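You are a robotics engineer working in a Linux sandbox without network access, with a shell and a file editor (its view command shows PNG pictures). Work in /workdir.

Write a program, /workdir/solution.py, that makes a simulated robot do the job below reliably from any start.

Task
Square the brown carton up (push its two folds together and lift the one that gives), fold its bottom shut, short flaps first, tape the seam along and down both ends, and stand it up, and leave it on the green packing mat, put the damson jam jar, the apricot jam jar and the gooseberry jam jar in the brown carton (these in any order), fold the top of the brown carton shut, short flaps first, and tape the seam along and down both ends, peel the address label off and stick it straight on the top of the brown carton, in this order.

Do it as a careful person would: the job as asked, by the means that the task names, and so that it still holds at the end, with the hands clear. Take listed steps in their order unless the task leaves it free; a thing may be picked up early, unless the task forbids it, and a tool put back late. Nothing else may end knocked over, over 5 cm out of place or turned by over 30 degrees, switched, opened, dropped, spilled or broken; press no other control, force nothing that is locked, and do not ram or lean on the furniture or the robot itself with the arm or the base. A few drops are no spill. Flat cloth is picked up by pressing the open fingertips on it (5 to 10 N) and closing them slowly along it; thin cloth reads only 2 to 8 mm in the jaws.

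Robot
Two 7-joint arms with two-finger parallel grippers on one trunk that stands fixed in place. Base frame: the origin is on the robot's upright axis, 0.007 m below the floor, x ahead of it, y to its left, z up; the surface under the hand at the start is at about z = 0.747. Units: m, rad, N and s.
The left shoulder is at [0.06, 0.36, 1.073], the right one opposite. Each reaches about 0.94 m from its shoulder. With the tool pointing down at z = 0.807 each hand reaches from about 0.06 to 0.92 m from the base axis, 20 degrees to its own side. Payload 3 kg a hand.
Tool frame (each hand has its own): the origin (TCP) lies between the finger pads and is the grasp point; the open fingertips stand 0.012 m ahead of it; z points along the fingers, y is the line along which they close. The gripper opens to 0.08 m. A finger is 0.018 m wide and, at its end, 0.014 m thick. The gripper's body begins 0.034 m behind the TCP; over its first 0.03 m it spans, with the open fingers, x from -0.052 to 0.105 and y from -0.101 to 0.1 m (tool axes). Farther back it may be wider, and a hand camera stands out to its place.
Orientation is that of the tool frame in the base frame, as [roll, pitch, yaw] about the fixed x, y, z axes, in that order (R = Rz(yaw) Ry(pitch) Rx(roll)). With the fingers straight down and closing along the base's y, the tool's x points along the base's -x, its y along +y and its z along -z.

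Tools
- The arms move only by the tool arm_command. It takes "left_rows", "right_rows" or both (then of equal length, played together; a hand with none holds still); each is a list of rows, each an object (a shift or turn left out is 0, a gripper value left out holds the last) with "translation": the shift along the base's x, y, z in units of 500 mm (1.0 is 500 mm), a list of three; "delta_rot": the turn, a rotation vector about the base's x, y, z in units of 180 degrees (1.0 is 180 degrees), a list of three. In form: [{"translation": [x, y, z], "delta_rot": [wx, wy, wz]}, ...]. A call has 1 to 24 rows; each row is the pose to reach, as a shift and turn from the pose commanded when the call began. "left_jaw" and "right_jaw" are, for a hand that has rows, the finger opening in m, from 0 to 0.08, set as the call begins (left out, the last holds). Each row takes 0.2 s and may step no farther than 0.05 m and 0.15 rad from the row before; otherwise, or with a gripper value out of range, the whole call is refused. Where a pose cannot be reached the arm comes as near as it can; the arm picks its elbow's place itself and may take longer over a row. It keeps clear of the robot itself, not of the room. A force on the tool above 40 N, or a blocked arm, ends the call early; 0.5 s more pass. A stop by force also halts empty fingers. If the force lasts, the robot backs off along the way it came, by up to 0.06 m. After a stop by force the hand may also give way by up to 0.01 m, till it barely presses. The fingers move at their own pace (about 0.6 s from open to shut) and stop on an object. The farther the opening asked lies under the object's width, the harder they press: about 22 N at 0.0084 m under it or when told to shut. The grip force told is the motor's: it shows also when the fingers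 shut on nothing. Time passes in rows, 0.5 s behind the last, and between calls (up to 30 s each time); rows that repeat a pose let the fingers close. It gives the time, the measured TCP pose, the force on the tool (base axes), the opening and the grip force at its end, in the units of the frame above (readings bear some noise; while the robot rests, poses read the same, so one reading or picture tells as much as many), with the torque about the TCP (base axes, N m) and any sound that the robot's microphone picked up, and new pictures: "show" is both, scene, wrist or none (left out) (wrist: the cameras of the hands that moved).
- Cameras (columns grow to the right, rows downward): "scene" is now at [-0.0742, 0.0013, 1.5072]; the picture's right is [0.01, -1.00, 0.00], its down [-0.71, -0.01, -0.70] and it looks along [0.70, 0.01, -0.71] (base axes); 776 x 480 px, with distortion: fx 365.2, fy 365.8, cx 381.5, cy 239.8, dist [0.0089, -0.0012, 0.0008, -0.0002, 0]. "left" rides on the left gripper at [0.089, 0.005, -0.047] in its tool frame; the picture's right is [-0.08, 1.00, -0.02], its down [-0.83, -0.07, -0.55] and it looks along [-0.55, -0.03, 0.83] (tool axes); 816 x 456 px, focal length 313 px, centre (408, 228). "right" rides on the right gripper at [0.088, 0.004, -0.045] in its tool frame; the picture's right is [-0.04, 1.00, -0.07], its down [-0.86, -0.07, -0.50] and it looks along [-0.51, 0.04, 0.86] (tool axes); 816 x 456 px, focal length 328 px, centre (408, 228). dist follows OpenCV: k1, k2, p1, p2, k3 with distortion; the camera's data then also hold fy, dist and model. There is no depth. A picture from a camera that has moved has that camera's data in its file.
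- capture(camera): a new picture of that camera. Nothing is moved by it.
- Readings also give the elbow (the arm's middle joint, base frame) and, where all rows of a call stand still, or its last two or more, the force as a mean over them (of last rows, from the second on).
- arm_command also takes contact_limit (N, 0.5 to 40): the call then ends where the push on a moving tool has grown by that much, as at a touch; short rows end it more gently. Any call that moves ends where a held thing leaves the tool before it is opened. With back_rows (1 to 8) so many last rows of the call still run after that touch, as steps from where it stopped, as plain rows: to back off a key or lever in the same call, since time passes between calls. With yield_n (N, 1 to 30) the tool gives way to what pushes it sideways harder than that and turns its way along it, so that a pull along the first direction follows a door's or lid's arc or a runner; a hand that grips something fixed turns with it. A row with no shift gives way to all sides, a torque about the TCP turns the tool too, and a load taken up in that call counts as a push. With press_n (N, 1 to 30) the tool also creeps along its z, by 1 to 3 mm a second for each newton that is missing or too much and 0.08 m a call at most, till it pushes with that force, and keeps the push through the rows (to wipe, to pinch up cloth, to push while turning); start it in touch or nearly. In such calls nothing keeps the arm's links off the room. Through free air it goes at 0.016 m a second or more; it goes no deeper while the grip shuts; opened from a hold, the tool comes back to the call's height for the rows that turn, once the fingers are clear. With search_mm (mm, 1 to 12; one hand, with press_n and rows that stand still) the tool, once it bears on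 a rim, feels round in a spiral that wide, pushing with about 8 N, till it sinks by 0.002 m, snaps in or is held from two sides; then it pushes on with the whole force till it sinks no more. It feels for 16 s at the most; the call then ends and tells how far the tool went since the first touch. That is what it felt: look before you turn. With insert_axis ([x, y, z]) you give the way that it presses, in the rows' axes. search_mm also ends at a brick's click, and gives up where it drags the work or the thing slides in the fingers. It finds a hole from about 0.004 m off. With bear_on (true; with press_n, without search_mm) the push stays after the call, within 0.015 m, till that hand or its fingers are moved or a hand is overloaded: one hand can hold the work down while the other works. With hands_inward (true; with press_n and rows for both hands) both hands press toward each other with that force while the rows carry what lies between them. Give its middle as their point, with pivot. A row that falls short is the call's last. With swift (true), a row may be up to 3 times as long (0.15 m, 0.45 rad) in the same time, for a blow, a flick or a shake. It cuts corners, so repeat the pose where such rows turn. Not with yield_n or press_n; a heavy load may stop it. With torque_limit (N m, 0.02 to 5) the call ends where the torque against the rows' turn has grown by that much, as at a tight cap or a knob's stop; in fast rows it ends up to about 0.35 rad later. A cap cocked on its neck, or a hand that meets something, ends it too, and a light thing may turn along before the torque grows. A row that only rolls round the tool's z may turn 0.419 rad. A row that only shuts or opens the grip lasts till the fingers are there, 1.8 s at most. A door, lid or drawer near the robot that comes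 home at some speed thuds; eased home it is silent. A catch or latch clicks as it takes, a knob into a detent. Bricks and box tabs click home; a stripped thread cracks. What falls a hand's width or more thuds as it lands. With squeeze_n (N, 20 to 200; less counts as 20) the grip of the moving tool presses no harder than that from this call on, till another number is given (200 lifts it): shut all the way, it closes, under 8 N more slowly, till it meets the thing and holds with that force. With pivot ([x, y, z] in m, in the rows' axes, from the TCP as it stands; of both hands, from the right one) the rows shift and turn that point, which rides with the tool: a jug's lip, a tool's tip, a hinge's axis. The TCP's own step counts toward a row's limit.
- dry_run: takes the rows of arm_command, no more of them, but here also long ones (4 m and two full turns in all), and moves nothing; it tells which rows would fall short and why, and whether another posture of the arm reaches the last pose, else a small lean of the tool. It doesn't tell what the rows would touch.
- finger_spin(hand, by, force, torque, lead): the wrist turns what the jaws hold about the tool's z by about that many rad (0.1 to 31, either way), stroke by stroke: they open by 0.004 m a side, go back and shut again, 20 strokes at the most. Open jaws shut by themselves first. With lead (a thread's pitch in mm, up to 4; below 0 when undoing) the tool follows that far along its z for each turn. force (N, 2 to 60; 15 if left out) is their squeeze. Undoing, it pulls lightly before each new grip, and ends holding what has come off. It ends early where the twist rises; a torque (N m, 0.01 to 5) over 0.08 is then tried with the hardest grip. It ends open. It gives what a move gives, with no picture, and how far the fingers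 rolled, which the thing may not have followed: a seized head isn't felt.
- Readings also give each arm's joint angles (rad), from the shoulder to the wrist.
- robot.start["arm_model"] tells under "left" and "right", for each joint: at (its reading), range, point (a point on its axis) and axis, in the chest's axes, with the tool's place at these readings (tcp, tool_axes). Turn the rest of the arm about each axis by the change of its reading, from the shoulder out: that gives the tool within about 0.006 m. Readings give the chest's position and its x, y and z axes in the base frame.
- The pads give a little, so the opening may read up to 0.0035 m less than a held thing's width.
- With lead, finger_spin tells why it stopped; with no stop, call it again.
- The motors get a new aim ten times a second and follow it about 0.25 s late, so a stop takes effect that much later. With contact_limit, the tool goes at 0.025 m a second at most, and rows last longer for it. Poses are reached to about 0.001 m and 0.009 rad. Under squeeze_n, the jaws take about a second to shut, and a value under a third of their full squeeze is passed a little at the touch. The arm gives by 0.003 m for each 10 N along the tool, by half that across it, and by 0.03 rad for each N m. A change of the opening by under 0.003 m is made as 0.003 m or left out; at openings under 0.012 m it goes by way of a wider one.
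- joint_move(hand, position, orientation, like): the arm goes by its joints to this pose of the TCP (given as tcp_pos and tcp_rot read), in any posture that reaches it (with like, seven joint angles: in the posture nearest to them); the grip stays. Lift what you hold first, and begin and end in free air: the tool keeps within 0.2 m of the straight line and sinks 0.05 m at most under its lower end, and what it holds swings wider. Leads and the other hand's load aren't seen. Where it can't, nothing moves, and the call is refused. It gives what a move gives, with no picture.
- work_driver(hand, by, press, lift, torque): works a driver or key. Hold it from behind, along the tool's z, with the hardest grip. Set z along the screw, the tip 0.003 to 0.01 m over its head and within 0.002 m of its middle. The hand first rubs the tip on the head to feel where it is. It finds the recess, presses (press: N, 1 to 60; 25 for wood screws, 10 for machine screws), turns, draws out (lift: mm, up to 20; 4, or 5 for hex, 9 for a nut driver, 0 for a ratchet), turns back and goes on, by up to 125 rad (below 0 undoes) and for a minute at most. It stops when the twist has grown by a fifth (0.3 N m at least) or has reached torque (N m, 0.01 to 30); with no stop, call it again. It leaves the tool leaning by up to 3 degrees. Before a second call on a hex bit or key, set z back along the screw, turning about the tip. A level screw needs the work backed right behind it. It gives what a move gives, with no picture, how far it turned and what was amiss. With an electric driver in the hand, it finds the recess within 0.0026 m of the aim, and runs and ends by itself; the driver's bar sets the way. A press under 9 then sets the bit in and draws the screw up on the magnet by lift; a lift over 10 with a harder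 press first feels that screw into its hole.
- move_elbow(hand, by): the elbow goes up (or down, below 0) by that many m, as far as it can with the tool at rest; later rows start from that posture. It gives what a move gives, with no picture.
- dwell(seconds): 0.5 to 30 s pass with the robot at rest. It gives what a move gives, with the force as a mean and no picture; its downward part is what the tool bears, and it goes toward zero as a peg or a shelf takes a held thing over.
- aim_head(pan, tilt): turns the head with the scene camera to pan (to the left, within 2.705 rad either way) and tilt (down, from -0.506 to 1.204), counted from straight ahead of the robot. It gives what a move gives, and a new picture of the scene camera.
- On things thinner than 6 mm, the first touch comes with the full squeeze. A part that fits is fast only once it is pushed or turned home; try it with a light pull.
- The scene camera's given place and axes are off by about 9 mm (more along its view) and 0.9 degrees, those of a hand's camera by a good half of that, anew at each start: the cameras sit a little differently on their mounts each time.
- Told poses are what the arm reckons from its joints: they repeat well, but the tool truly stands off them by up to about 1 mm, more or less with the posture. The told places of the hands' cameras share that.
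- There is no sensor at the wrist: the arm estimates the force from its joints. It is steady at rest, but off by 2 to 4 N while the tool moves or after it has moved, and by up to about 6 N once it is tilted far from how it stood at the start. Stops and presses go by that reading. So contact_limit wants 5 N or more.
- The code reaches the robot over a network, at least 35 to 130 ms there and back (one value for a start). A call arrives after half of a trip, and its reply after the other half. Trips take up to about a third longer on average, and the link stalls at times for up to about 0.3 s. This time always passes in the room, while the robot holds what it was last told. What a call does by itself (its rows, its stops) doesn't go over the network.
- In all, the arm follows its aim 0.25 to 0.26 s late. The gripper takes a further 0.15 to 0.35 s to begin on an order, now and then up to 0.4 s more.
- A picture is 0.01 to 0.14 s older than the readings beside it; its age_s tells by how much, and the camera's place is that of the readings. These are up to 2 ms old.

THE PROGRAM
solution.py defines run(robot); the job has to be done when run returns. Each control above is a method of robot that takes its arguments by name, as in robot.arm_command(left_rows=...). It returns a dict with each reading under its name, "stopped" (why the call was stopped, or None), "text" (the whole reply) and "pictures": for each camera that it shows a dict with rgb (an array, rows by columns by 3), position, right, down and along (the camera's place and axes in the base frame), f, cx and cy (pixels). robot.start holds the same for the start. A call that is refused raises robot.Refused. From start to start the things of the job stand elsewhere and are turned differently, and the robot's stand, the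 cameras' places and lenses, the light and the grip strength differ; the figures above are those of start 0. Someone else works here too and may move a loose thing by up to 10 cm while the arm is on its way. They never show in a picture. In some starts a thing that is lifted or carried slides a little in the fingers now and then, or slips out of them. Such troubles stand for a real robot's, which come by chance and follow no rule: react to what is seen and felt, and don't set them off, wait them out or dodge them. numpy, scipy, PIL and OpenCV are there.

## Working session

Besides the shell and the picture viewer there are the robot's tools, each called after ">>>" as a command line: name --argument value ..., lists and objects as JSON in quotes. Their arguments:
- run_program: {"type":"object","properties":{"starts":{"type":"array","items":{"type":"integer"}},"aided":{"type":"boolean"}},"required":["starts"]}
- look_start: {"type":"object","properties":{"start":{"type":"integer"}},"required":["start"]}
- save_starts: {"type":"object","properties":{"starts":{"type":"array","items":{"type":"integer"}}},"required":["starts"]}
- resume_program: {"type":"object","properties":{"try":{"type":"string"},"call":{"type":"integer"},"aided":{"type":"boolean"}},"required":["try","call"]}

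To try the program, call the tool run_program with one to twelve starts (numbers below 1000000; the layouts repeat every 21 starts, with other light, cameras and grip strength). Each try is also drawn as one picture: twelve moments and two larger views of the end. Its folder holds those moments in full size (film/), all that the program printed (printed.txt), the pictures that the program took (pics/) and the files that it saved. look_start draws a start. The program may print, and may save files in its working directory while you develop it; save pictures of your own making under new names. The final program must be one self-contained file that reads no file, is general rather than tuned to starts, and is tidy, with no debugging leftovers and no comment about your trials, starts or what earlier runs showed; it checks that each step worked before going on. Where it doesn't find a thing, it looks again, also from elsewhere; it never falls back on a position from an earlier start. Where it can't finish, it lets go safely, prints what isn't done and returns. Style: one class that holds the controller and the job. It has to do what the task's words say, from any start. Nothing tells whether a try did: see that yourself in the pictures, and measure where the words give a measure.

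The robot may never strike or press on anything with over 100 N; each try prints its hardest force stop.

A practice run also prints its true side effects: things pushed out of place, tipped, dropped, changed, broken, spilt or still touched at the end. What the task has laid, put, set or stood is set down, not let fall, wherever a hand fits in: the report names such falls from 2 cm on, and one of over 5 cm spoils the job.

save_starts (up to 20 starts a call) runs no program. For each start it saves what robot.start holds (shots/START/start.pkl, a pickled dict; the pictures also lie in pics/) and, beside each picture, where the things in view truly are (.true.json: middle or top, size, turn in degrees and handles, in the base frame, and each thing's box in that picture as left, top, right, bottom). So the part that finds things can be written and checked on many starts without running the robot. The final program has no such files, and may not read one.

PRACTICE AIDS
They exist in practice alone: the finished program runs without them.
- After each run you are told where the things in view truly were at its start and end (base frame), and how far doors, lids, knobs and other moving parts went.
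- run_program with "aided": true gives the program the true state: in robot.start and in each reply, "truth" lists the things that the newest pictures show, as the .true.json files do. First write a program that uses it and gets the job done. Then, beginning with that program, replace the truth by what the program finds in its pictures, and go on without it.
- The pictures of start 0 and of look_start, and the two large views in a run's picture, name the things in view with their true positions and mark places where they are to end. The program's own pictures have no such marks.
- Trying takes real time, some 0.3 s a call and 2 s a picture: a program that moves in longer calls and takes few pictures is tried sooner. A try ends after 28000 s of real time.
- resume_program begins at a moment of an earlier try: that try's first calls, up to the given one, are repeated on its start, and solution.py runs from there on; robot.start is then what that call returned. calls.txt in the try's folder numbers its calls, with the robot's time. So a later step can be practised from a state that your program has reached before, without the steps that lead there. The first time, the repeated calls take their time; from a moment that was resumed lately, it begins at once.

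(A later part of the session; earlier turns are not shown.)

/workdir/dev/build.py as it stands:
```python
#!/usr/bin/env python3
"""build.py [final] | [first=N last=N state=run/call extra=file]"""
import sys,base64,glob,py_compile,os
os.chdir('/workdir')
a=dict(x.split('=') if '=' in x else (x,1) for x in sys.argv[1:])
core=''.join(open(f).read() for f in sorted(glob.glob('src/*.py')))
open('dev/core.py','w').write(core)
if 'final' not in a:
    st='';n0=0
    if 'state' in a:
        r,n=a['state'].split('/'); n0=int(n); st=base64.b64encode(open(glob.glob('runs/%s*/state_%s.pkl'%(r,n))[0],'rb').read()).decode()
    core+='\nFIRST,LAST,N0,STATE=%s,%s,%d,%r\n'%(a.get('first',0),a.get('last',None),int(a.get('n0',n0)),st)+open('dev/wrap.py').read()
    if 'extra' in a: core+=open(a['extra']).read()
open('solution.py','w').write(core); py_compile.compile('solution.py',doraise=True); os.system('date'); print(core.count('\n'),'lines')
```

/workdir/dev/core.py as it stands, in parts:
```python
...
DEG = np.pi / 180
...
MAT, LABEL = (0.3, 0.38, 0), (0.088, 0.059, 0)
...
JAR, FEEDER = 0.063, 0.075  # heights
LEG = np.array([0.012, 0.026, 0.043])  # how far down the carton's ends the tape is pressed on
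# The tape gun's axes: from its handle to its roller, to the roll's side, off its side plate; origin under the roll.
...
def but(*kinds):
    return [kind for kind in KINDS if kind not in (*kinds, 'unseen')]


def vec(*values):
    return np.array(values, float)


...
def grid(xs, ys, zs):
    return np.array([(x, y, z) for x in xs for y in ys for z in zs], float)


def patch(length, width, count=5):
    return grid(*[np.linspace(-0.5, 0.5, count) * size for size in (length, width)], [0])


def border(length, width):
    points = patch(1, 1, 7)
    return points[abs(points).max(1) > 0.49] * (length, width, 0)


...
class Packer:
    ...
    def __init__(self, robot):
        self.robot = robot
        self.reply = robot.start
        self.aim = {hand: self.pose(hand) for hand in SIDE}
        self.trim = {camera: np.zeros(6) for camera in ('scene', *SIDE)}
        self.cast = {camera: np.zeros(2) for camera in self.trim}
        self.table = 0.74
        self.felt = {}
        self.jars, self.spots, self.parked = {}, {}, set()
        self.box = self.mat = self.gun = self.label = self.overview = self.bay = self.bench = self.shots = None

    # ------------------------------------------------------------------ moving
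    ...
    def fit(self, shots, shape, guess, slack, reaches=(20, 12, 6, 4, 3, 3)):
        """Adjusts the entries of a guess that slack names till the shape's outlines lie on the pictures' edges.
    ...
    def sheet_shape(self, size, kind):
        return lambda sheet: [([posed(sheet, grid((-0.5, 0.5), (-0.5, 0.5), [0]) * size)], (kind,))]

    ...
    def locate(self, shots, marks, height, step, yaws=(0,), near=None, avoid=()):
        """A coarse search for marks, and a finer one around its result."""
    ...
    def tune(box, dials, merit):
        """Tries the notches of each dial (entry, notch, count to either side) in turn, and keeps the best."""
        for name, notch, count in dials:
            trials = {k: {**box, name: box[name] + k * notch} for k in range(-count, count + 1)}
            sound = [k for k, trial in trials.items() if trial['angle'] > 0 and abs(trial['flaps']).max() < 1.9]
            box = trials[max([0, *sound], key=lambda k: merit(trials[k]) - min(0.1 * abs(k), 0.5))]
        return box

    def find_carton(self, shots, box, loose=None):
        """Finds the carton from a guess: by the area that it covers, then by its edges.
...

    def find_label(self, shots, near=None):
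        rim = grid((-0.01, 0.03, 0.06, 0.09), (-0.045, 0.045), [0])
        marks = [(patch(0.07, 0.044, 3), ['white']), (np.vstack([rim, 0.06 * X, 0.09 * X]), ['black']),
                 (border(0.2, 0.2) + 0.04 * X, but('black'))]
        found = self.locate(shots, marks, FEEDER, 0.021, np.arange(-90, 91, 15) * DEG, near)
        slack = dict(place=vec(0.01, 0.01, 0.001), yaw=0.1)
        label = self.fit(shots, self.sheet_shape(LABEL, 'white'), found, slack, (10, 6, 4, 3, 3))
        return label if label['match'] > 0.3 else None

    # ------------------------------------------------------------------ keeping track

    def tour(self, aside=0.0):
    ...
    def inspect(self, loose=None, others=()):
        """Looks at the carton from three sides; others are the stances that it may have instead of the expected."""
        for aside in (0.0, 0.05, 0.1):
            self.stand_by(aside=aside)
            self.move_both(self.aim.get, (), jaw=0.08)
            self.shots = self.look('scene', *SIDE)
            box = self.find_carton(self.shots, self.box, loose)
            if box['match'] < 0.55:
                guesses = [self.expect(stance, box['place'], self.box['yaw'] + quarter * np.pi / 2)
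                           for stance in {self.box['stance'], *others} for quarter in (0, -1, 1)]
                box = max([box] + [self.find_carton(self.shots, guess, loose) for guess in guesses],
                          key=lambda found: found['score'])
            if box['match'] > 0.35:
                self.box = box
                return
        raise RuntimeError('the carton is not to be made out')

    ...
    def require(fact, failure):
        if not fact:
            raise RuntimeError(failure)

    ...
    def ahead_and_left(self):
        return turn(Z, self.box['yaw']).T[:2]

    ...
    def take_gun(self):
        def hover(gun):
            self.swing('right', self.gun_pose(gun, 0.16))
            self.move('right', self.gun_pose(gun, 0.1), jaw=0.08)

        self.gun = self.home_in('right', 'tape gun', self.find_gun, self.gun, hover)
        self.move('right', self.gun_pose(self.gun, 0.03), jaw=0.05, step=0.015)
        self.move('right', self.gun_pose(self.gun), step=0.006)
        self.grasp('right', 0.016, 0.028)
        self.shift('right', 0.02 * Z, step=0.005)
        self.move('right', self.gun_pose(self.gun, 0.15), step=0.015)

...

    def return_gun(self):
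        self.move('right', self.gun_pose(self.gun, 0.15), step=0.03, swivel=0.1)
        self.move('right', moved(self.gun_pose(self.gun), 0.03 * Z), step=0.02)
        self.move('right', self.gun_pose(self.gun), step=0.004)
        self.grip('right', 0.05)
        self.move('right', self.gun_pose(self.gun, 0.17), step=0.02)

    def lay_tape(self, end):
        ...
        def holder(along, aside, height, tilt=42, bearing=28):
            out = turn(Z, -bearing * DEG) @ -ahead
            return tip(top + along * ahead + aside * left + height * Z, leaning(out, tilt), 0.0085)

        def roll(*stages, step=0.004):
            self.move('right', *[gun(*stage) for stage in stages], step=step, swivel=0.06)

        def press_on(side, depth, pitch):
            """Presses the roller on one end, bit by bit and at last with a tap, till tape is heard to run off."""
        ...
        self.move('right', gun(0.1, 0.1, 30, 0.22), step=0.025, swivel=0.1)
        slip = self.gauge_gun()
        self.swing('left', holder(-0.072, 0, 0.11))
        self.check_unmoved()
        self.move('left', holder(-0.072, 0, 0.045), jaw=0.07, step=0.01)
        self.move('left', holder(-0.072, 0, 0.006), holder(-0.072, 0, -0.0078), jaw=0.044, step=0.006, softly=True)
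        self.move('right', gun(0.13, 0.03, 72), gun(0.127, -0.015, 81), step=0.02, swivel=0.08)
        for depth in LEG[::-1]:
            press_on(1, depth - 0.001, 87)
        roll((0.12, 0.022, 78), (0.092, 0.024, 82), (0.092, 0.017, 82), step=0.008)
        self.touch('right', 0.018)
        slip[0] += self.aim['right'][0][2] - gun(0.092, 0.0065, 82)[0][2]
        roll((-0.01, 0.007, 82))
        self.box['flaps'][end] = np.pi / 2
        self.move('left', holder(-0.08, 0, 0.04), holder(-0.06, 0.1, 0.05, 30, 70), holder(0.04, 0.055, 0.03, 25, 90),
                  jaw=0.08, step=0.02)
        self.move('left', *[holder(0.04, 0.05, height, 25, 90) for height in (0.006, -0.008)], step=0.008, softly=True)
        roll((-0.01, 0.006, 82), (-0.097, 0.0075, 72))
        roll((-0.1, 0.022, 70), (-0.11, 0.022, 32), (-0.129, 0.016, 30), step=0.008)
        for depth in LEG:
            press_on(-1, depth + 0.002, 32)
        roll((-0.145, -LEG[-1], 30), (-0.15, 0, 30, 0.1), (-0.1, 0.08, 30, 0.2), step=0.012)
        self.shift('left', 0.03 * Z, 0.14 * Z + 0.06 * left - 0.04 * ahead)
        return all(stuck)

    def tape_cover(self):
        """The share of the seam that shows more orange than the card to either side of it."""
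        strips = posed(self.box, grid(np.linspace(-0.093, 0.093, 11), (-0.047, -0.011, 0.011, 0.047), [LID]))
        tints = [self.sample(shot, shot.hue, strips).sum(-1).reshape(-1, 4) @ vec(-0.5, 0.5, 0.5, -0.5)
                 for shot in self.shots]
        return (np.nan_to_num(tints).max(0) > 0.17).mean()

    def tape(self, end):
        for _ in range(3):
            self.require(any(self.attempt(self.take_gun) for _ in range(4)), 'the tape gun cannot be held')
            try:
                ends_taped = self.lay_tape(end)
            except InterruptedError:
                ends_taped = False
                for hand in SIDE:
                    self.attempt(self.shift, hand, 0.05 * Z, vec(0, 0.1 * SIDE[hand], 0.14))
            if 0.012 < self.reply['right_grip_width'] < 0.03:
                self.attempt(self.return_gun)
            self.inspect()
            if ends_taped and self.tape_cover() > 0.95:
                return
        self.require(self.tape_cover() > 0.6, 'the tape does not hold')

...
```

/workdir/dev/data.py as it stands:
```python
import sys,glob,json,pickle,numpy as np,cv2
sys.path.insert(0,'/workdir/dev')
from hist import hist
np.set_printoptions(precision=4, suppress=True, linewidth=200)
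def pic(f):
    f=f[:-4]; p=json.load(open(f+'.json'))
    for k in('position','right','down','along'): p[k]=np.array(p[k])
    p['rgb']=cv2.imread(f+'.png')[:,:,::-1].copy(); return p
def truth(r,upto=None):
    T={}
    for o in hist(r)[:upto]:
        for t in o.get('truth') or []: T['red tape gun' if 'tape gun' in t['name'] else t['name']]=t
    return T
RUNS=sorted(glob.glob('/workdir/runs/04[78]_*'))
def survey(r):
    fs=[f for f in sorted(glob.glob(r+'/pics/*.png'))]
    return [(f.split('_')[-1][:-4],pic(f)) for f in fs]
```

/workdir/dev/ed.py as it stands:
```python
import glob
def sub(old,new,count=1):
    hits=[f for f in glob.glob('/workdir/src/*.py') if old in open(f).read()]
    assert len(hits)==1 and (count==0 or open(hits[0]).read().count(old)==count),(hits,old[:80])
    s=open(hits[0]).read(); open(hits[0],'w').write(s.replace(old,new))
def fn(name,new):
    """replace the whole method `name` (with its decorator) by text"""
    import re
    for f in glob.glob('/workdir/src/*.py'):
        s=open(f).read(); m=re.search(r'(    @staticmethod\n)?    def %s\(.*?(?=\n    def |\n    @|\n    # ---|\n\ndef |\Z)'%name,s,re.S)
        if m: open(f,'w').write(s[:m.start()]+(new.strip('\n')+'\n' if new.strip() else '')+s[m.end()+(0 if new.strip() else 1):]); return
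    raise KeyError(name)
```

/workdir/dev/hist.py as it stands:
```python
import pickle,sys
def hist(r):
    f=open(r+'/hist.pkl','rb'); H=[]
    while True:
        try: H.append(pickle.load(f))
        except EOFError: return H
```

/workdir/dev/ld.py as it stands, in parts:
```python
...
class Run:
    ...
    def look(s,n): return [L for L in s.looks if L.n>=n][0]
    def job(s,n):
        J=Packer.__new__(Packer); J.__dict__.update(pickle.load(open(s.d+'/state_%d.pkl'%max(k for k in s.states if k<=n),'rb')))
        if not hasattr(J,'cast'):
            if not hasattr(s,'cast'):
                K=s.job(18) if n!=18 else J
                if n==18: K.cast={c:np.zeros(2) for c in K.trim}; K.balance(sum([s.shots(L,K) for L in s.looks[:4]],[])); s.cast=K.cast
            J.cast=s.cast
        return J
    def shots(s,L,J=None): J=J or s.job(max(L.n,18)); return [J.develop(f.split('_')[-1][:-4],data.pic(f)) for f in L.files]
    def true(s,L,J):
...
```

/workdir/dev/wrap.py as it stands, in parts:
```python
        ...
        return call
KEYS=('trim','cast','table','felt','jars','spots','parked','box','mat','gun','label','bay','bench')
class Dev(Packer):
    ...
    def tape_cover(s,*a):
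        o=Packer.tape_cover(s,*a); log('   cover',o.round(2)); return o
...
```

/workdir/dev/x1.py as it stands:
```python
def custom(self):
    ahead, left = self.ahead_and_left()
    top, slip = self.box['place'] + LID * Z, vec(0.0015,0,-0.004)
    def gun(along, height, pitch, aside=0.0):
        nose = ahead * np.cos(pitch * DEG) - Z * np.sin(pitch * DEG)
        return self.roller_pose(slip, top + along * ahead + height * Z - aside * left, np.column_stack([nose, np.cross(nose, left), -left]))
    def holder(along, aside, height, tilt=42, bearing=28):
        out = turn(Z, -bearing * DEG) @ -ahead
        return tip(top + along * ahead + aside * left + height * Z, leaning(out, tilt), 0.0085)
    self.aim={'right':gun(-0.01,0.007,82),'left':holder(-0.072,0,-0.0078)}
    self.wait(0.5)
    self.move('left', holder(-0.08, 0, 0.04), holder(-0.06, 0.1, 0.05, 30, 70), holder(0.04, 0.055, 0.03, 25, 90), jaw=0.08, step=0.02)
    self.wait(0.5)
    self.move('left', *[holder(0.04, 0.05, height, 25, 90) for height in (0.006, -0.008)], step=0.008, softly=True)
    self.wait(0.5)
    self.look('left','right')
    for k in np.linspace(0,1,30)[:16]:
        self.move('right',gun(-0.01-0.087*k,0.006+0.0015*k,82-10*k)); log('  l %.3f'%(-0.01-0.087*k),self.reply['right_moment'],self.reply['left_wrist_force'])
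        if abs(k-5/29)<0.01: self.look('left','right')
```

View /workdir/pics/m.png

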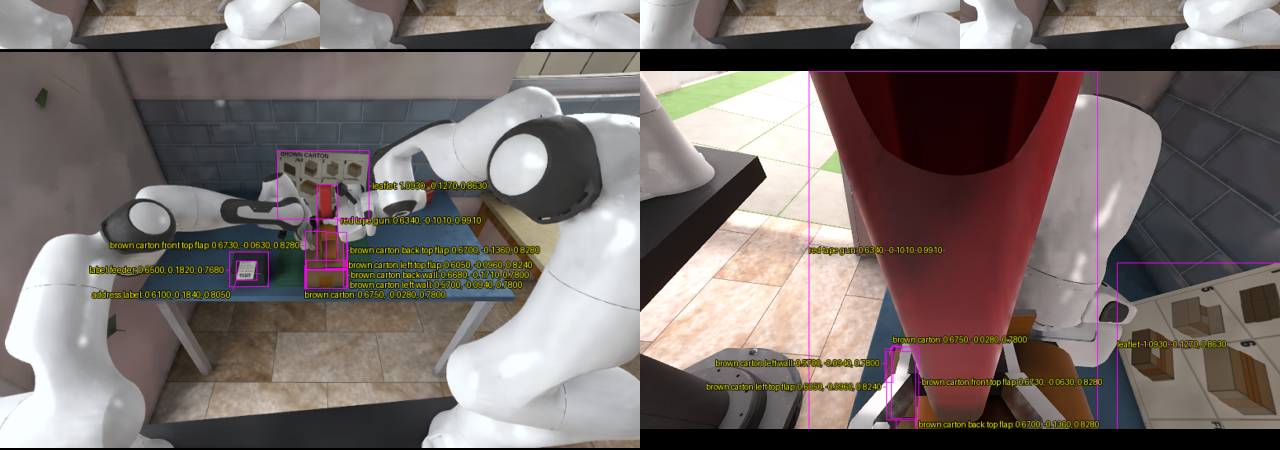

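```bash
cd /workdir/dev; export OMP_NUM_THREADS=1
cat > _e.py <<'E'
from ed import *
sub("LEG = np.array([0.012, 0.026, 0.043])","LEG = 0.013, 0.03, 0.046")
sub("press_on(1, depth - 0.001, 87)","press_on(1, depth, 87)")
sub("press_on(-1, depth + 0.002, 32)","press_on(-1, depth, 32)")
sub("holder(-0.06, 0.1, 0.05, 30, 70), holder(0.04, 0.055, 0.03, 25, 90),","holder(-0.06, 0.11, 0.05, 35, 70), holder(0.04, 0.075, 0.03, 35, 90),")
sub("holder(0.04, 0.05, height, 25, 90)","holder(0.04, 0.062, height, 35, 90)")
sub("np.linspace(-0.093, 0.093, 11)","np.linspace(-0.094, 0.094, 12)")
sub("self.require(self.tape_cover() > 0.6, 'the tape does not hold')","self.require(self.tape_cover() > 0.8, 'the tape does not hold')")
# the gun goes back to where it was first taken from
sub("""self.find_gun, self.gun, hover)
""","""self.find_gun, self.gun, hover)
        self.gun_home = self.gun_home or self.gun
""")
sub("""    def return_gun(self):
""","""    def return_gun(self):
        self.gun, self.gun_home = self.gun_home, None
""")
sub("""        self.box = self.mat = self.gun = self.label = self.overview = self.bay = self.bench = self.shots = None
""","""        self.box = self.mat = self.gun = self.gun_home = self.label = None
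        self.overview = self.bay = self.bench = self.shots = None
""")
# label
fn('find_label','''    def find_label(self, shots, near=None):
        rim = grid((-0.01, 0.03, 0.06, 0.09), (-0.045, 0.045), [0])
        marks = [(patch(0.07, 0.044, 3), ['white']), (np.vstack([rim, 0.06 * X, 0.09 * X]), ['black']),
                 (border(0.2, 0.2) + 0.04 * X, but('black'))]
        slack, likely = dict(place=vec(0.01, 0.01, 0.001), yaw=0.1), []
        for _ in range(3):
            found = self.locate(shots, marks, FEEDER, 0.021, np.arange(-90, 91, 15) * DEG, near, likely)
            likely.append(self.fit(shots, self.sheet_shape(LABEL, 'white'), found, slack, (10, 6, 4, 3, 3)))
        label = max(likely, key=lambda fitted: fitted['match'])
        return label if label['match'] > 0.45 else None
''')
# squaring
sub("if trial['angle'] > 0 and abs","if 0 < trial['angle'] < 2.2 and abs")
sub("""                           for stance in {self.box['stance'], *others} for quarter in (0, -1, 1)]
""","""                           for stance in {self.box['stance'], *others} for quarter in (0, -1, 1)]
                guesses += [{**self.box, 'angle': angle * DEG} for angle in (2, 45) if loose == 'angle']
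""")
E
python _e.py; sed -i "s/'box','mat','gun','label'/'box','mat','gun','label'/" wrap.py
cat > _a.py <<'E'
from ld import *
R=Run('064_start78'); J=R.job(513)
for n in (518,524):
    t=time.time(); print(J.find_label(R.shots(R.look(n),J),J.label['place']),time.time()-t)
R=Run('064_start68'); J=R.job(83); S=R.shots(R.look(116),J); left=J.ahead_and_left()[1]
for a in (90,45,2):
    b=J.find_carton(S,{**J.box,'angle':a*DEG,'place':J.box['place']-0.04*left},'angle'); print(a,b['place'],b['angle']/DEG,b['match'],b['score'])
print(R.true(R.look(116),J))
E
python _a.py
```

```text
{'place': array([0.735, 0.204, 0.814]), 'yaw': np.float64(0.31238058346957287), 'score': np.float64(0.4441100556966257), 'match': np.float64(0.8442622950819673)} 0.3883936405181885
{'place': array([0.737, 0.204, 0.814]), 'yaw': np.float64(0.30618125846253774), 'score': np.float64(0.4437418531769143), 'match': np.float64(0.8941176470588236)} 0.3495948314666748
90 [0.598 0.019 0.736] 16.232769096955174 0.07662835249042145 29.03875820160882
45 [0.605 0.063 0.736] 2.3579398079129894 0.7794612794612794 464.21272816277957
2 [0.605 0.063 0.736] 2.054507841200698 0.785234899328859 468.3230763745392
{'stance': 'lying', 'place': array([0.605, 0.063, 0.737]), 'yaw': np.float64(0.02298983043681225), 'angle': 0.03490658503988659, 'flaps': array([[   nan,    nan,  0.002, -0.002],
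       [   nan,    nan, -0.002,  0.007]])}
```

```bash
cd /workdir/dev; export OMP_NUM_THREADS=1; sed -i 's/for angle in (2, 45) if loose/for angle in (2, 45) if loose/' ../src/d_job.py
python - <<'E'
s=open('x1.py').read()
s=s.replace("holder(-0.06, 0.1, 0.05, 30, 70), holder(0.04, 0.055, 0.03, 25, 90)","holder(-0.06, 0.11, 0.05, 35, 70), holder(0.04, 0.075, 0.03, 35, 90)").replace("holder(0.04, 0.05, height, 25, 90)","holder(0.04, 0.062, height, 35, 90)").replace("    self.look('left','right')\n","").replace("        if abs(k-5/29)<0.01: self.look('left','right')\n","").replace("np.linspace(0,1,30)[:16]","np.linspace(0,1,8)")
open('x1.py','w').write(s)
E
./build.py state=064_start80/426 n0=473 extra=dev/x1.py; (timeout 570 python mock.py -q 2>&1 | tail -40)
```

```text
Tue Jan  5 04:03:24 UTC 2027
1509 lines
lay_tape:1159 r jump min -0.439 [0, 1, 4, 8, 12, 17, 19, 20]
lay_tape:1161 r jump min -0.436 [0, 10]
lay_tape:1158 r jump min -0.088 [1, 10]
return_gun:1102 r jump min -1.769 [1, 4, 6, 10, 11, 16, 17, 18, 19, 20]
crease_top:1271 l arms min -0.002 [1, 2, 4, 5, 6, 7, 11, 12, 13, 14, 15, 16, 17, 18, 19, 20]
crease_top:1269 r arms min -0.001 [1, 2, 5, 7, 13, 14, 15, 18, 19]
tip_up:928 r jump min -0.809 [2, 3, 9, 14, 15]
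return_gun:1103 r jump min -1.925 [2, 5, 6, 12, 14, 16, 19, 20]
lay_tape:1141 r jump min -0.218 [3]
lay_tape:1162 r jump min -1.419 [3, 9, 10, 12]
load_jar:1230 r jump min -0.667 [3, 20]
tip_up:932 r jump min -0.414 [6, 10, 11, 12, 18]
lay_tape:1149 r REACH min -0.005 [7, 13]
return_gun:1104 r jump min -2.401 [7, 13]
crease_top:1276 l arms min 0.002 [7, 13, 19]
crease_top:1276 r arms min 0.002 [7, 13, 14, 19]
flare_near_flap:1215 l arms min -0.001 [10, 12]
slide_to:955 r REACH min -0.005 [19]
crease_top:1262 l jump min -0.216 [19]
```

>>> resume_program --try "064_start80" --call 473 --aided true

```text
start 80: the program ran to its end; ended at 788 s after 13 calls; force stops 0; side effects: jam carton front top is still touched; jam gun is still touched; picture: runs/066_start80/film.png
truly, at the start (base frame, m): brown carton middle [0.703, -0.059, 0.732], turned -95.0 degrees; green packing mat top [0.72, -0.107, 0.73], turned -95.0 degrees; damson jam jar middle [0.56, -0.369, 0.761], turned -117.0 degrees; brown carton inside top [0.661, -0.056, 0.804], turned -95.0 degrees; apricot jam jar middle [0.702, -0.331, 0.761], turned -91.0 degrees; gooseberry jam jar middle [0.897, -0.232, 0.761], turned 55.0 degrees; address label middle [0.61, 0.184, 0.805], turned -93.0 degrees; label feeder middle [0.65, 0.182, 0.768], turned -93.0 degrees; brown carton left bottom flap middle [0.626, -0.023, 0.738], turned to 0.0 degrees (shut 90.0, open 0.0); brown carton front bottom flap middle [0.62, -0.052, 0.732], turned to 0.0 degrees (shut 90.0, open 0.0); brown carton left wall middle [0.706, -0.029, 0.738], turned to 2.0 degrees (shut 90.0, open 0.0); brown carton back bottom flap middle [0.609, -0.192, 0.741], turned to 0.0 degrees (shut 90.0, open 0.0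); brown carton left top flap middle [0.786, -0.036, 0.738], turned to 0.0 degrees (shut 90.0, open 0.0); brown carton back wall middle [0.692, -0.199, 0.741], turned to 178.0 degrees (shut 90.0, open 0.0); brown carton front top flap middle [0.787, -0.066, 0.732], turned to 0.0 degrees (shut 90.0, open 0.0); brown carton back top flap middle [0.776, -0.205, 0.741], turned to 0.0 degrees (shut 90.0, open 0.0)
truly, at the end (base frame, m): brown carton middle [0.673, -0.028, 0.78], turned -3.0 degrees; address label middle [0.61, 0.184, 0.805], turned -93.0 degrees; brown carton front top flap middle [0.671, -0.064, 0.828], turned to 90.3 degrees (shut 90.0, open 0.0); red tape gun middle [0.579, -0.095, 0.992], turned -3.0 degrees; brown carton back top flap middle [0.669, -0.136, 0.828], turned to 90.3 degrees (shut 90.0, open 0.0); brown carton left top flap middle [0.604, -0.097, 0.824], turned to 90.0 degrees (shut 90.0, open 0.0); brown carton back wall middle [0.667, -0.172, 0.78], turned to 90.5 degrees (shut 90.0, open 0.0); brown carton left wall middle [0.568, -0.095, 0.78], turned to 89.5 degrees (shut 90.0, open 0.0); label feeder middle [0.65, 0.182, 0.768], turned -93.0 degrees; leaflet middle [1.093, -0.127, 0.863], turned -102.0 degrees
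truly, parts that move: brown carton left bottom flap turns from 90 (shut) to 0 (open) degrees: 0 at the start, 0 to 0 on the way, 0 at the end; brown carton front bottom flap turns from 90 (shut) to 0 (open) degrees: 0 at the start, 0 to 90 on the way, 90 at the end; brown carton left wall turns from 90 (shut) to 0 (open) degrees: 2 at the start, 2 to 89.5 on the way, 89.5 at the end; brown carton back bottom flap turns from 90 (shut) to 0 (open) degrees: 0 at the start, 0 to 0 on the way, 0 at the end; brown carton left top flap turns from 90 (shut) to 0 (open) degrees: 0 at the start, 0 to 90 on the way, 90 at the end; brown carton back wall turns from 90 (shut) to 0 (open) degrees: 178 at the start, 90.5 to 178 on the way, 90.5 at the end; brown carton front top flap turns from 90 (shut) to 0 (open) degrees: 0 at the start, 0 to 90.3 on the way, 90.3 at the end; brown carton back top flap turns from 90 (shut) to 0 (open) degrees: 0 at the start, 0 to 90.3 on the way, 90.3 at the end
```

```bash
cd /workdir/dev; sed -E 's/ +/ /g' ../runs/066_start80/log.txt | grep -v "^ l " | cut -c1-150; sed -n 1149p core.py; grep -c "" core.py; grep -lE "out of reach" ../runs/064*/log.txt
```

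```text
474 t773 wait<custom:212 L[ 0.599 -0.098 0.844] F[-1 3 12] w0.0432 R[ 0.671 -0.1 1.02 ] F[-2 -3 0] w0.0221 
475 t777 custom:1504 L[ 0.716 -0.029 0.875] F[-2 1 0] w0.0799 
476 t778 wait<custom:212 L[ 0.716 -0.028 0.874] F[-2 1 0] w0.0799 R[ 0.671 -0.101 1.019] F[-2 -2 3] w0.0221 
477 t781 custom:1506 L[ 0.715 -0.042 0.844] F[-5 2 17] w0.0799 
478 t782 wait<custom:212 L[ 0.715 -0.042 0.844] F[-5 2 16] w0.0799 R[ 0.67 -0.101 1.019] F[-2 -2 2] w0.0221 
479 t782 custom:1509 R[ 0.67 -0.101 1.02 ] F[-1 -2 5] w0.0221 
480 t783 custom:1509 R[ 0.653 -0.1 1.02 ] F[-1 -3 6] w0.0221 ~ heard: rip 
481 t784 custom:1509 R[ 0.636 -0.099 1.02 ] F[ 0 -3 4] w0.0221 
482 t785 custom:1509 R[ 0.62 -0.098 1.02 ] F[-1 -3 3] w0.0221 ~ heard: rip 
483 t786 custom:1509 R[ 0.603 -0.097 1.019] F[ 0 -3 0] w0.0221 
484 t786 custom:1509 R[ 0.586 -0.096 1.019] F[-1 -3 4] w0.0221 ~ heard: rip 
485 t787 custom:1509 R[ 0.569 -0.095 1.019] F[ 0 -1 1] w0.0221 
486 t788 custom:1509 R[ 0.552 -0.094 1.018] F[ 2 -3 0] w0.0221 ~ heard: rip 
486 #### END t788 cpu 0
            press_on(1, depth, 87)
1382
../runs/064_start77/log.txt
```

```bash
cd /workdir/dev; cat > _e.py <<'E'
from ed import *
sub("roll((-0.01, 0.007, 82))","roll((-0.009, 0.0063, 82))")
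sub("roll((-0.01, 0.006, 82), (-0.097, 0.0075, 72))","roll((-0.009, 0.0055, 82), (-0.097, 0.0067, 72))")
E
python _e.py; ./build.py
```

```text
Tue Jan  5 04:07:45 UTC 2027
1491 lines
```

>>> run_program --starts '[84,85,86,87,88,89,90,91,92,93,94,95]'

```text
start 84: the program ran to its end; ended at 912 s after 559 calls; force stops 0; side effects: none; picture: runs/067_start84/film.png
truly, at the start (base frame, m): brown carton middle [0.743, -0.018, 0.749], turned -99.0 degrees; green packing mat top [0.713, -0.044, 0.747], turned -95.0 degrees; damson jam jar middle [0.518, -0.104, 0.779], turned 65.0 degrees; brown carton inside top [0.701, -0.011, 0.82], turned -99.0 degrees; apricot jam jar middle [0.553, -0.331, 0.779], turned 151.0 degrees; gooseberry jam jar middle [0.771, -0.297, 0.779], turned -94.0 degrees; address label middle [0.778, 0.288, 0.822], turned -85.0 degrees; brown carton right bottom flap middle [0.636, -0.173, 0.751], turned to -0.0 degrees (shut 90.0, open 0.0); brown carton back bottom flap middle [0.637, -0.142, 0.757], turned to 0.0 degrees (shut 90.0, open 0.0); label feeder middle [0.818, 0.292, 0.784], turned -85.0 degrees; brown carton right wall middle [0.715, -0.186, 0.751], turned to 2.0 degrees (shut 90.0, open 0.0); brown carton back wall middle [0.72, -0.156, 0.757], turned to 178.0 degrees (shut 90.0, open 0.0); brown carton left bottom flap middle [0.669, 0.025, 0.755], turned to 0.0 degrees (shut 90.0, open 0.0); brown carton front bottom flap middle [0.66, -0.004, 0.749], turned to 0.0 degrees (shut 90.0, open 0.0); brown carton left wall middle [0.748, 0.012, 0.755], turned to 2.0 degrees (shut 90.0, open 0.0); brown carton back top flap middle [0.803, -0.17, 0.757], turned to 0.0 degrees (shut 90.0, open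 0.0)
truly, at the end (base frame, m): brown carton middle [0.667, 0.008, 0.797], turned -4.0 degrees; address label middle [0.628, -0.029, 0.847], turned -94.0 degrees; brown carton back top flap middle [0.662, -0.1, 0.845], turned to 90.2 degrees (shut 90.0, open 0.0); brown carton front top flap middle [0.665, -0.028, 0.845], turned to 90.2 degrees (shut 90.0, open 0.0); brown carton back wall middle [0.66, -0.136, 0.797], turned to 90.7 degrees (shut 90.0, open 0.0); brown carton left top flap middle [0.598, -0.06, 0.841], turned to 89.9 degrees (shut 90.0, open 0.0); brown carton right top flap middle [0.73, -0.069, 0.841], turned to 89.9 degrees (shut 90.0, open 0.0); label feeder middle [0.818, 0.292, 0.784], turned -85.0 degrees; brown carton left wall middle [0.562, -0.058, 0.797], turned to 89.3 degrees (shut 90.0, open 0.0); brown carton right wall middle [0.765, -0.071, 0.797], turned to 89.3 degrees (shut 90.0, open 0.0); red tape gun middle [0.832, -0.442, 0.776], turned -12.0 degrees
truly, parts that move: brown carton right bottom flap turns from 90 (shut) to 0 (open) degrees: -0 at the start, -0 to 150.1 on the way, 89.7 at the end; brown carton back bottom flap turns from 90 (shut) to 0 (open) degrees: 0 at the start, -0.4 to 90.4 on the way, 90.1 at the end; brown carton right wall turns from 90 (shut) to 0 (open) degrees: 2 at the start, 2 to 135 on the way, 89.3 at the end; brown carton back wall turns from 90 (shut) to 0 (open) degrees: 178 at the start, 45 to 178 on the way, 90.7 at the end; brown carton left bottom flap turns from 90 (shut) to 0 (open) degrees: 0 at the start, 0 to 151.7 on the way, 89.7 at the end; brown carton front bottom flap turns from 90 (shut) to 0 (open) degrees: 0 at the start, 0 to 90.4 on the way, 90.1 at the end; brown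 carton left wall turns from 90 (shut) to 0 (open) degrees: 2 at the start, 2 to 135 on the way, 89.3 at the end; brown carton back top flap turns from 90 (shut) to 0 (open) degrees: 0 at the start, -104.2 to 90.3 on the way, 90.2 at the end
The carton is packed, taped and labelled.

start 85: the program ran to its end; ended at 993 s after 581 calls; force stops 0; side effects: none; picture: runs/067_start85/film.png
truly, at the start (base frame, m): green packing mat top [0.766, -0.019, 0.749], turned -96.0 degrees; damson jam jar middle [0.657, -0.217, 0.78], turned -118.0 degrees; brown carton inside top [0.701, 0.096, 0.823], turned -101.0 degrees; apricot jam jar middle [0.74, -0.243, 0.78], turned -144.0 degrees; gooseberry jam jar middle [0.887, -0.251, 0.78], turned 4.0 degrees; address label middle [0.75, 0.294, 0.824], turned -79.0 degrees; brown carton left bottom flap middle [0.67, 0.133, 0.757], turned to 0.0 degrees (shut 90.0, open 0.0); brown carton front bottom flap middle [0.66, 0.105, 0.751], turned to 0.0 degrees (shut 90.0, open 0.0); brown carton left wall middle [0.748, 0.118, 0.757], turned to 2.0 degrees (shut 90.0, open 0.0); brown carton back bottom flap middle [0.633, -0.032, 0.76], turned to 0.0 degrees (shut 90.0, open 0.0); label feeder middle [0.789, 0.301, 0.787], turned -79.0 degrees; brown carton right bottom flap middle [0.631, -0.063, 0.753], turned to -0.0 degrees (shut 90.0, open 0.0); brown carton right wall middle [0.709, -0.079, 0.753], turned to 2.0 degrees (shut 90.0, open 0.0); brown carton back wall middle [0.715, -0.049, 0.76], turned to 178.0 degrees (shut 90.0, open 0.0); red tape gun middle [0.787, -0.435, 0.778], turned -38.0 degrees; brown carton right top flap middle [0.787, -0.094, 0.753], turned to -0.0 degrees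 (shut 90.0, open 0.0)
truly, at the end (base frame, m): brown carton middle [0.713, -0.046, 0.799], turned 0.0 degrees; green packing mat top [0.766, -0.019, 0.749], turned -96.0 degrees; address label middle [0.675, -0.083, 0.849], turned -91.0 degrees; brown carton back top flap middle [0.711, -0.154, 0.847], turned to 90.2 degrees (shut 90.0, open 0.0); brown carton front top flap middle [0.713, -0.082, 0.847], turned to 90.2 degrees (shut 90.0, open 0.0); brown carton back wall middle [0.711, -0.19, 0.799], turned to 89.7 degrees (shut 90.0, open 0.0); brown carton left top flap middle [0.646, -0.117, 0.843], turned to 89.9 degrees (shut 90.0, open 0.0); red tape gun middle [0.789, -0.436, 0.778], turned -38.0 degrees; brown carton right top flap middle [0.778, -0.118, 0.843], turned to 89.9 degrees (shut 90.0, open 0.0); label feeder middle [0.788, 0.301, 0.787], turned -79.0 degrees; brown carton left wall middle [0.61, -0.117, 0.799], turned to 90.3 degrees (shut 90.0, open 0.0); brown carton right wall middle [0.814, -0.119, 0.799], turned to 90.3 degrees (shut 90.0, open 0.0)
truly, parts that move: brown carton left bottom flap turns from 90 (shut) to 0 (open) degrees: 0 at the start, 0 to 155.1 on the way, 89.8 at the end; brown carton front bottom flap turns from 90 (shut) to 0 (open) degrees: 0 at the start, 0 to 90.6 on the way, 90.1 at the end; brown carton left wall turns from 90 (shut) to 0 (open) degrees: 2 at the start, 2 to 135 on the way, 90.3 at the end; brown carton back bottom flap turns from 90 (shut) to 0 (open) degrees: 0 at the start, -0.6 to 90.5 on the way, 90.1 at the end; brown carton right bottom flap turns from 90 (shut) to 0 (open) degrees: -0 at the start, -0.1 to 146.5 on the way, 89.8 at the end; brown carton right wall turns from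 90 (shut) to 0 (open) degrees: 2 at the start, 2 to 135 on the way, 90.3 at the end; brown carton back wall turns from 90 (shut) to 0 (open) degrees: 178 at the start, 45 to 178 on the way, 89.7 at the end; brown carton right top flap turns from 90 (shut) to 0 (open) degrees: -0 at the start, -0.7 to 90 on the way, 89.9 at the end
The carton is packed, taped and labelled.

start 86: the program ran to its end; ended at 953 s after 574 calls; force stops 0; side effects: none; picture: runs/067_start86/film.png
truly, at the start (base frame, m): brown carton middle [0.718, -0.063, 0.746], turned -87.0 degrees; green packing mat top [0.755, -0.143, 0.745], turned -95.0 degrees; damson jam jar middle [0.612, -0.372, 0.777], turned 48.0 degrees; brown carton inside top [0.676, -0.064, 0.818], turned -87.0 degrees; apricot jam jar middle [0.726, -0.4, 0.777], turned -106.0 degrees; gooseberry jam jar middle [0.841, -0.422, 0.777], turned 93.0 degrees; address label middle [0.702, 0.202, 0.82], turned -94.0 degrees; brown carton left bottom flap middle [0.637, -0.036, 0.753], turned to 0.0 degrees (shut 90.0, open 0.0); brown carton front bottom flap middle [0.634, -0.066, 0.746], turned to 0.0 degrees (shut 90.0, open 0.0); brown carton left wall middle [0.716, -0.032, 0.753], turned to 2.0 degrees (shut 90.0, open 0.0); brown carton back bottom flap middle [0.641, -0.206, 0.755], turned to 0.0 degrees (shut 90.0, open 0.0); brown carton right bottom flap middle [0.646, -0.236, 0.749], turned to -0.0 degrees (shut 90.0, open 0.0); label feeder middle [0.741, 0.199, 0.782], turned -94.0 degrees; brown carton left top flap middle [0.796, -0.029, 0.753], turned to 0.0 degrees (shut 90.0, open 0.0); brown carton back wall middle [0.724, -0.202, 0.755], turned to 178.0 degrees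 (shut 90.0, open 0.0); brown carton front top flap middle [0.802, -0.059, 0.746], turned to 0.0 degrees (shut 90.0, open 0.0)
truly, at the end (base frame, m): brown carton middle [0.715, -0.036, 0.794], turned 0.0 degrees; address label middle [0.677, -0.073, 0.845], turned -90.0 degrees; label feeder middle [0.741, 0.199, 0.782], turned -94.0 degrees; brown carton back top flap middle [0.714, -0.144, 0.843], turned to 90.2 degrees (shut 90.0, open 0.0); brown carton front top flap middle [0.715, -0.071, 0.843], turned to 90.2 degrees (shut 90.0, open 0.0); brown carton back wall middle [0.714, -0.179, 0.794], turned to 89.5 degrees (shut 90.0, open 0.0); brown carton left top flap middle [0.648, -0.108, 0.839], turned to 89.9 degrees (shut 90.0, open 0.0); brown carton right top flap middle [0.78, -0.107, 0.839], turned to 89.9 degrees (shut 90.0, open 0.0); red tape gun middle [0.752, -0.548, 0.774], turned -4.0 degrees; brown carton left wall middle [0.612, -0.108, 0.794], turned to 90.5 degrees (shut 90.0, open 0.0); brown carton right wall middle [0.816, -0.107, 0.794], turned to 90.5 degrees (shut 90.0, open 0.0)
truly, parts that move: brown carton left bottom flap turns from 90 (shut) to 0 (open) degrees: 0 at the start, 0 to 152 on the way, 89.7 at the end; brown carton front bottom flap turns from 90 (shut) to 0 (open) degrees: 0 at the start, 0 to 90.4 on the way, 90 at the end; brown carton left wall turns from 90 (shut) to 0 (open) degrees: 2 at the start, 2 to 135 on the way, 90.5 at the end; brown carton back bottom flap turns from 90 (shut) to 0 (open) degrees: 0 at the start, -0.2 to 90.4 on the way, 90.1 at the end; brown carton right bottom flap turns from 90 (shut) to 0 (open) degrees: -0 at the start, -0 to 150.5 on the way, 89.7 at the end; brown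 carton left top flap turns from 90 (shut) to 0 (open) degrees: 0 at the start, -105.4 to 90.2 on the way, 89.9 at the end; brown carton back wall turns from 90 (shut) to 0 (open) degrees: 178 at the start, 45 to 178 on the way, 89.5 at the end; brown carton front top flap turns from 90 (shut) to 0 (open) degrees: 0 at the start, -103.5 to 90.3 on the way, 90.2 at the end
The carton is packed, taped and labelled.

start 87: the program ran to its end; ended at 901 s after 549 calls; force stops 0; side effects: none; picture: runs/067_start87/film.png
truly, at the start (base frame, m): brown carton middle [0.7, 0.054, 0.751], turned -83.0 degrees; green packing mat top [0.711, -0.038, 0.75], turned -93.0 degrees; damson jam jar middle [0.569, -0.276, 0.78], turned -53.0 degrees; brown carton inside top [0.658, 0.049, 0.823], turned -83.0 degrees; apricot jam jar middle [0.543, -0.134, 0.78], turned 35.0 degrees; gooseberry jam jar middle [0.703, -0.264, 0.78], turned 76.0 degrees; address label middle [0.668, 0.257, 0.825], turned -91.0 degrees; brown carton left bottom flap middle [0.617, 0.074, 0.758], turned to 0.0 degrees (shut 90.0, open 0.0); brown carton right bottom flap middle [0.643, -0.125, 0.754], turned to -0.0 degrees (shut 90.0, open 0.0); label feeder middle [0.707, 0.257, 0.787], turned -91.0 degrees; brown carton back bottom flap middle [0.635, -0.095, 0.76], turned to 0.0 degrees (shut 90.0, open 0.0); brown carton front bottom flap middle [0.617, 0.043, 0.751], turned to 0.0 degrees (shut 90.0, open 0.0); brown carton left wall middle [0.696, 0.084, 0.758], turned to 2.0 degrees (shut 90.0, open 0.0); red tape gun middle [0.736, -0.447, 0.779], turned 49.0 degrees; brown carton back wall middle [0.718, -0.085, 0.76], turned to 178.0 degrees (shut 90.0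, open 0.0); brown carton left top flap middle [0.776, 0.094, 0.758], turned to 0.0 degrees (shut 90.0, open 0.0)
truly, at the end (base frame, m): brown carton middle [0.666, 0.007, 0.8], turned 0.0 degrees; address label middle [0.628, -0.03, 0.85], turned -90.0 degrees; brown carton front top flap middle [0.666, -0.028, 0.848], turned to 90.2 degrees (shut 90.0, open 0.0); brown carton back top flap middle [0.665, -0.101, 0.848], turned to 90.2 degrees (shut 90.0, open 0.0); label feeder middle [0.707, 0.257, 0.787], turned -91.0 degrees; brown carton back wall middle [0.665, -0.136, 0.8], turned to 89.6 degrees (shut 90.0, open 0.0); brown carton left top flap middle [0.599, -0.065, 0.844], turned to 89.9 degrees (shut 90.0, open 0.0); red tape gun middle [0.738, -0.446, 0.779], turned 49.0 degrees; brown carton right top flap middle [0.731, -0.064, 0.844], turned to 89.9 degrees (shut 90.0, open 0.0); brown carton left wall middle [0.563, -0.065, 0.8], turned to 90.4 degrees (shut 90.0, open 0.0); brown carton right wall middle [0.767, -0.065, 0.8], turned to 90.4 degrees (shut 90.0, open 0.0)
truly, parts that move: brown carton left bottom flap turns from 90 (shut) to 0 (open) degrees: 0 at the start, 0 to 154 on the way, 89.8 at the end; brown carton right bottom flap turns from 90 (shut) to 0 (open) degrees: -0 at the start, -0 to 148.5 on the way, 89.8 at the end; brown carton back bottom flap turns from 90 (shut) to 0 (open) degrees: 0 at the start, -0.2 to 90.5 on the way, 90 at the end; brown carton front bottom flap turns from 90 (shut) to 0 (open) degrees: 0 at the start, 0 to 90.5 on the way, 90 at the end; brown carton left wall turns from 90 (shut) to 0 (open) degrees: 2 at the start, 2 to 135 on the way, 90.4 at the end; brown carton back wall turns from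 90 (shut) to 0 (open) degrees: 178 at the start, 45 to 178 on the way, 89.6 at the end; brown carton left top flap turns from 90 (shut) to 0 (open) degrees: 0 at the start, -106 to 90.2 on the way, 89.9 at the end; brown carton right wall turns from 90 (shut) to 0 (open) degrees: 2 at the start, 2 to 135 on the way, 90.4 at the end
The carton is packed, taped and labelled.

start 88: the program ran to its end; ended at 933 s after 552 calls; force stops 0; side effects: none; picture: runs/067_start88/film.png
truly, at the start (base frame, m): brown carton middle [0.727, 0.041, 0.745], turned -90.0 degrees; green packing mat top [0.737, -0.029, 0.743], turned -90.0 degrees; damson jam jar middle [0.593, -0.264, 0.776], turned 98.0 degrees; brown carton inside top [0.685, 0.04, 0.817], turned -90.0 degrees; apricot jam jar middle [0.867, -0.238, 0.776], turned 166.0 degrees; gooseberry jam jar middle [0.765, -0.251, 0.776], turned -152.0 degrees; address label middle [0.668, 0.265, 0.818], turned -90.0 degrees; label feeder middle [0.708, 0.266, 0.781], turned -90.0 degrees; brown carton left bottom flap middle [0.647, 0.071, 0.751], turned to 0.0 degrees (shut 90.0, open 0.0); brown carton front bottom flap middle [0.643, 0.04, 0.745], turned to 0.0 degrees (shut 90.0, open 0.0); brown carton left wall middle [0.727, 0.071, 0.751], turned to 2.0 degrees (shut 90.0, open 0.0); brown carton left top flap middle [0.807, 0.071, 0.751], turned to 0.0 degrees (shut 90.0, open 0.0); brown carton right bottom flap middle [0.647, -0.13, 0.747], turned to -0.0 degrees (shut 90.0, open 0.0); brown carton back bottom flap middle [0.643, -0.1, 0.754], turned to 0.0 degrees (shut 90.0, open 0.0); brown carton front top flap middle [0.811, 0.041, 0.745], turned to 0.0 degrees (shut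 90.0, open 0.0); brown carton back wall middle [0.727, -0.099, 0.754], turned to 178.0 degrees (shut 90.0, open 0.0)
truly, at the end (base frame, m): brown carton middle [0.683, -0.008, 0.793], turned -1.0 degrees; green packing mat top [0.737, -0.029, 0.743], turned -90.0 degrees; address label middle [0.645, -0.044, 0.843], turned -92.0 degrees; brown carton back top flap middle [0.68, -0.116, 0.841], turned to 90.2 degrees (shut 90.0, open 0.0); brown carton front top flap middle [0.682, -0.044, 0.841], turned to 90.2 degrees (shut 90.0, open 0.0); label feeder middle [0.708, 0.266, 0.781], turned -90.0 degrees; brown carton back wall middle [0.68, -0.152, 0.793], turned to 89.9 degrees (shut 90.0, open 0.0); brown carton left top flap middle [0.615, -0.078, 0.838], turned to 89.9 degrees (shut 90.0, open 0.0); red tape gun middle [0.785, -0.382, 0.772], turned -49.0 degrees; brown carton right top flap middle [0.748, -0.081, 0.838], turned to 89.9 degrees (shut 90.0, open 0.0); brown carton left wall middle [0.58, -0.077, 0.793], turned to 90.1 degrees (shut 90.0, open 0.0); brown carton right wall middle [0.783, -0.082, 0.793], turned to 90.1 degrees (shut 90.0, open 0.0)
truly, parts that move: brown carton left bottom flap turns from 90 (shut) to 0 (open) degrees: 0 at the start, 0 to 156.3 on the way, 89.8 at the end; brown carton front bottom flap turns from 90 (shut) to 0 (open) degrees: 0 at the start, 0 to 90.6 on the way, 90 at the end; brown carton left wall turns from 90 (shut) to 0 (open) degrees: 2 at the start, 2 to 135 on the way, 90.1 at the end; brown carton left top flap turns from 90 (shut) to 0 (open) degrees: 0 at the start, -105.6 to 90 on the way, 89.9 at the end; brown carton right bottom flap turns from 90 (shut) to 0 (open) degrees: -0 at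 the start, -0 to 147 on the way, 89.8 at the end; brown carton back bottom flap turns from 90 (shut) to 0 (open) degrees: 0 at the start, -0.2 to 90.6 on the way, 90.2 at the end; brown carton front top flap turns from 90 (shut) to 0 (open) degrees: 0 at the start, -104.3 to 90.3 on the way, 90.2 at the end; brown carton back wall turns from 90 (shut) to 0 (open) degrees: 178 at the start, 45 to 178 on the way, 89.9 at the end
The carton is packed, taped and labelled.

start 89: the program ran to its end; ended at 924 s after 561 calls; force stops 0; side effects: none; picture: runs/067_start89/film.png
truly, at the start (base frame, m): brown carton middle [0.703, 0.12, 0.738], turned -73.0 degrees; green packing mat top [0.723, 0.076, 0.736], turned -90.0 degrees; damson jam jar middle [0.545, -0.049, 0.769], turned 165.0 degrees; brown carton inside top [0.663, 0.108, 0.81], turned -73.0 degrees; apricot jam jar middle [0.559, -0.144, 0.769], turned -129.0 degrees; gooseberry jam jar middle [0.832, -0.143, 0.769], turned 106.0 degrees; address label middle [0.706, 0.353, 0.811], turned -94.0 degrees; red tape gun middle [0.74, -0.27, 0.765], turned 26.0 degrees; brown carton right bottom flap middle [0.676, -0.066, 0.741], turned to -0.0 degrees (shut 90.0, open 0.0); brown carton back bottom flap middle [0.663, -0.038, 0.747], turned to 0.0 degrees (shut 90.0, open 0.0); brown carton left bottom flap middle [0.618, 0.126, 0.744], turned to 0.0 degrees (shut 90.0, open 0.0); brown carton back wall middle [0.743, -0.014, 0.747], turned to 178.0 degrees (shut 90.0, open 0.0); label feeder middle [0.746, 0.35, 0.774], turned -94.0 degrees; brown carton front bottom flap middle [0.623, 0.096, 0.738], turned to 0.0 degrees (shut 90.0, open 0.0); brown carton left wall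 middle [0.695, 0.149, 0.744], turned to 2.0 degrees (shut 90.0, open 0.0); brown carton back top flap middle [0.824, 0.01, 0.747], turned to 0.0 degrees (shut 90.0, open 0.0)
truly, at the end (base frame, m): brown carton middle [0.679, 0.048, 0.786], turned -2.0 degrees; green packing mat top [0.723, 0.076, 0.736], turned -90.0 degrees; address label middle [0.641, 0.013, 0.836], turned -92.0 degrees; brown carton back top flap middle [0.676, -0.06, 0.834], turned to 90.2 degrees (shut 90.0, open 0.0); brown carton front top flap middle [0.677, 0.013, 0.834], turned to 90.2 degrees (shut 90.0, open 0.0); red tape gun middle [0.741, -0.269, 0.765], turned 26.0 degrees; brown carton back wall middle [0.674, -0.095, 0.786], turned to 90.8 degrees (shut 90.0, open 0.0); label feeder middle [0.746, 0.35, 0.774], turned -94.0 degrees; brown carton left top flap middle [0.61, -0.02, 0.831], turned to 89.9 degrees (shut 90.0, open 0.0); brown carton right top flap middle [0.743, -0.027, 0.831], turned to 89.9 degrees (shut 90.0, open 0.0); brown carton left wall middle [0.575, -0.019, 0.786], turned to 89.2 degrees (shut 90.0, open 0.0); brown carton right wall middle [0.778, -0.028, 0.786], turned to 89.2 degrees (shut 90.0, open 0.0)
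truly, parts that move: brown carton right bottom flap turns from 90 (shut) to 0 (open) degrees: -0 at the start, -0 to 151.7 on the way, 89.7 at the end; brown carton back bottom flap turns from 90 (shut) to 0 (open) degrees: 0 at the start, -0.2 to 90.4 on the way, 90 at the end; brown carton left bottom flap turns from 90 (shut) to 0 (open) degrees: 0 at the start, 0 to 150.1 on the way, 89.7 at the end; brown carton back wall turns from 90 (shut) to 0 (open) degrees: 178 at the start, 45 to 178 on the way, 90.8 at the end; brown carton front bottom flap turns from 90 (shut) to 0 (open) degrees: 0 at the start, 0 to 90.4 on the way, 90.1 at the end; brown carton left wall turns from 90 (shut) to 0 (open) degrees: 2 at the start, 2 to 135 on the way, 89.2 at the end; brown carton back top flap turns from 90 (shut) to 0 (open) degrees: 0 at the start, -103.4 to 90.3 on the way, 90.2 at the end; brown carton left top flap turns from 90 (shut) to 0 (open) degrees: 0 at the start, -105.3 to 90 on the way, 89.9 at the end
The carton is packed, taped and labelled.

start 90: the program ran to its end; ended at 933 s after 553 calls; force stops 0; side effects: none; picture: runs/067_start90/film.png
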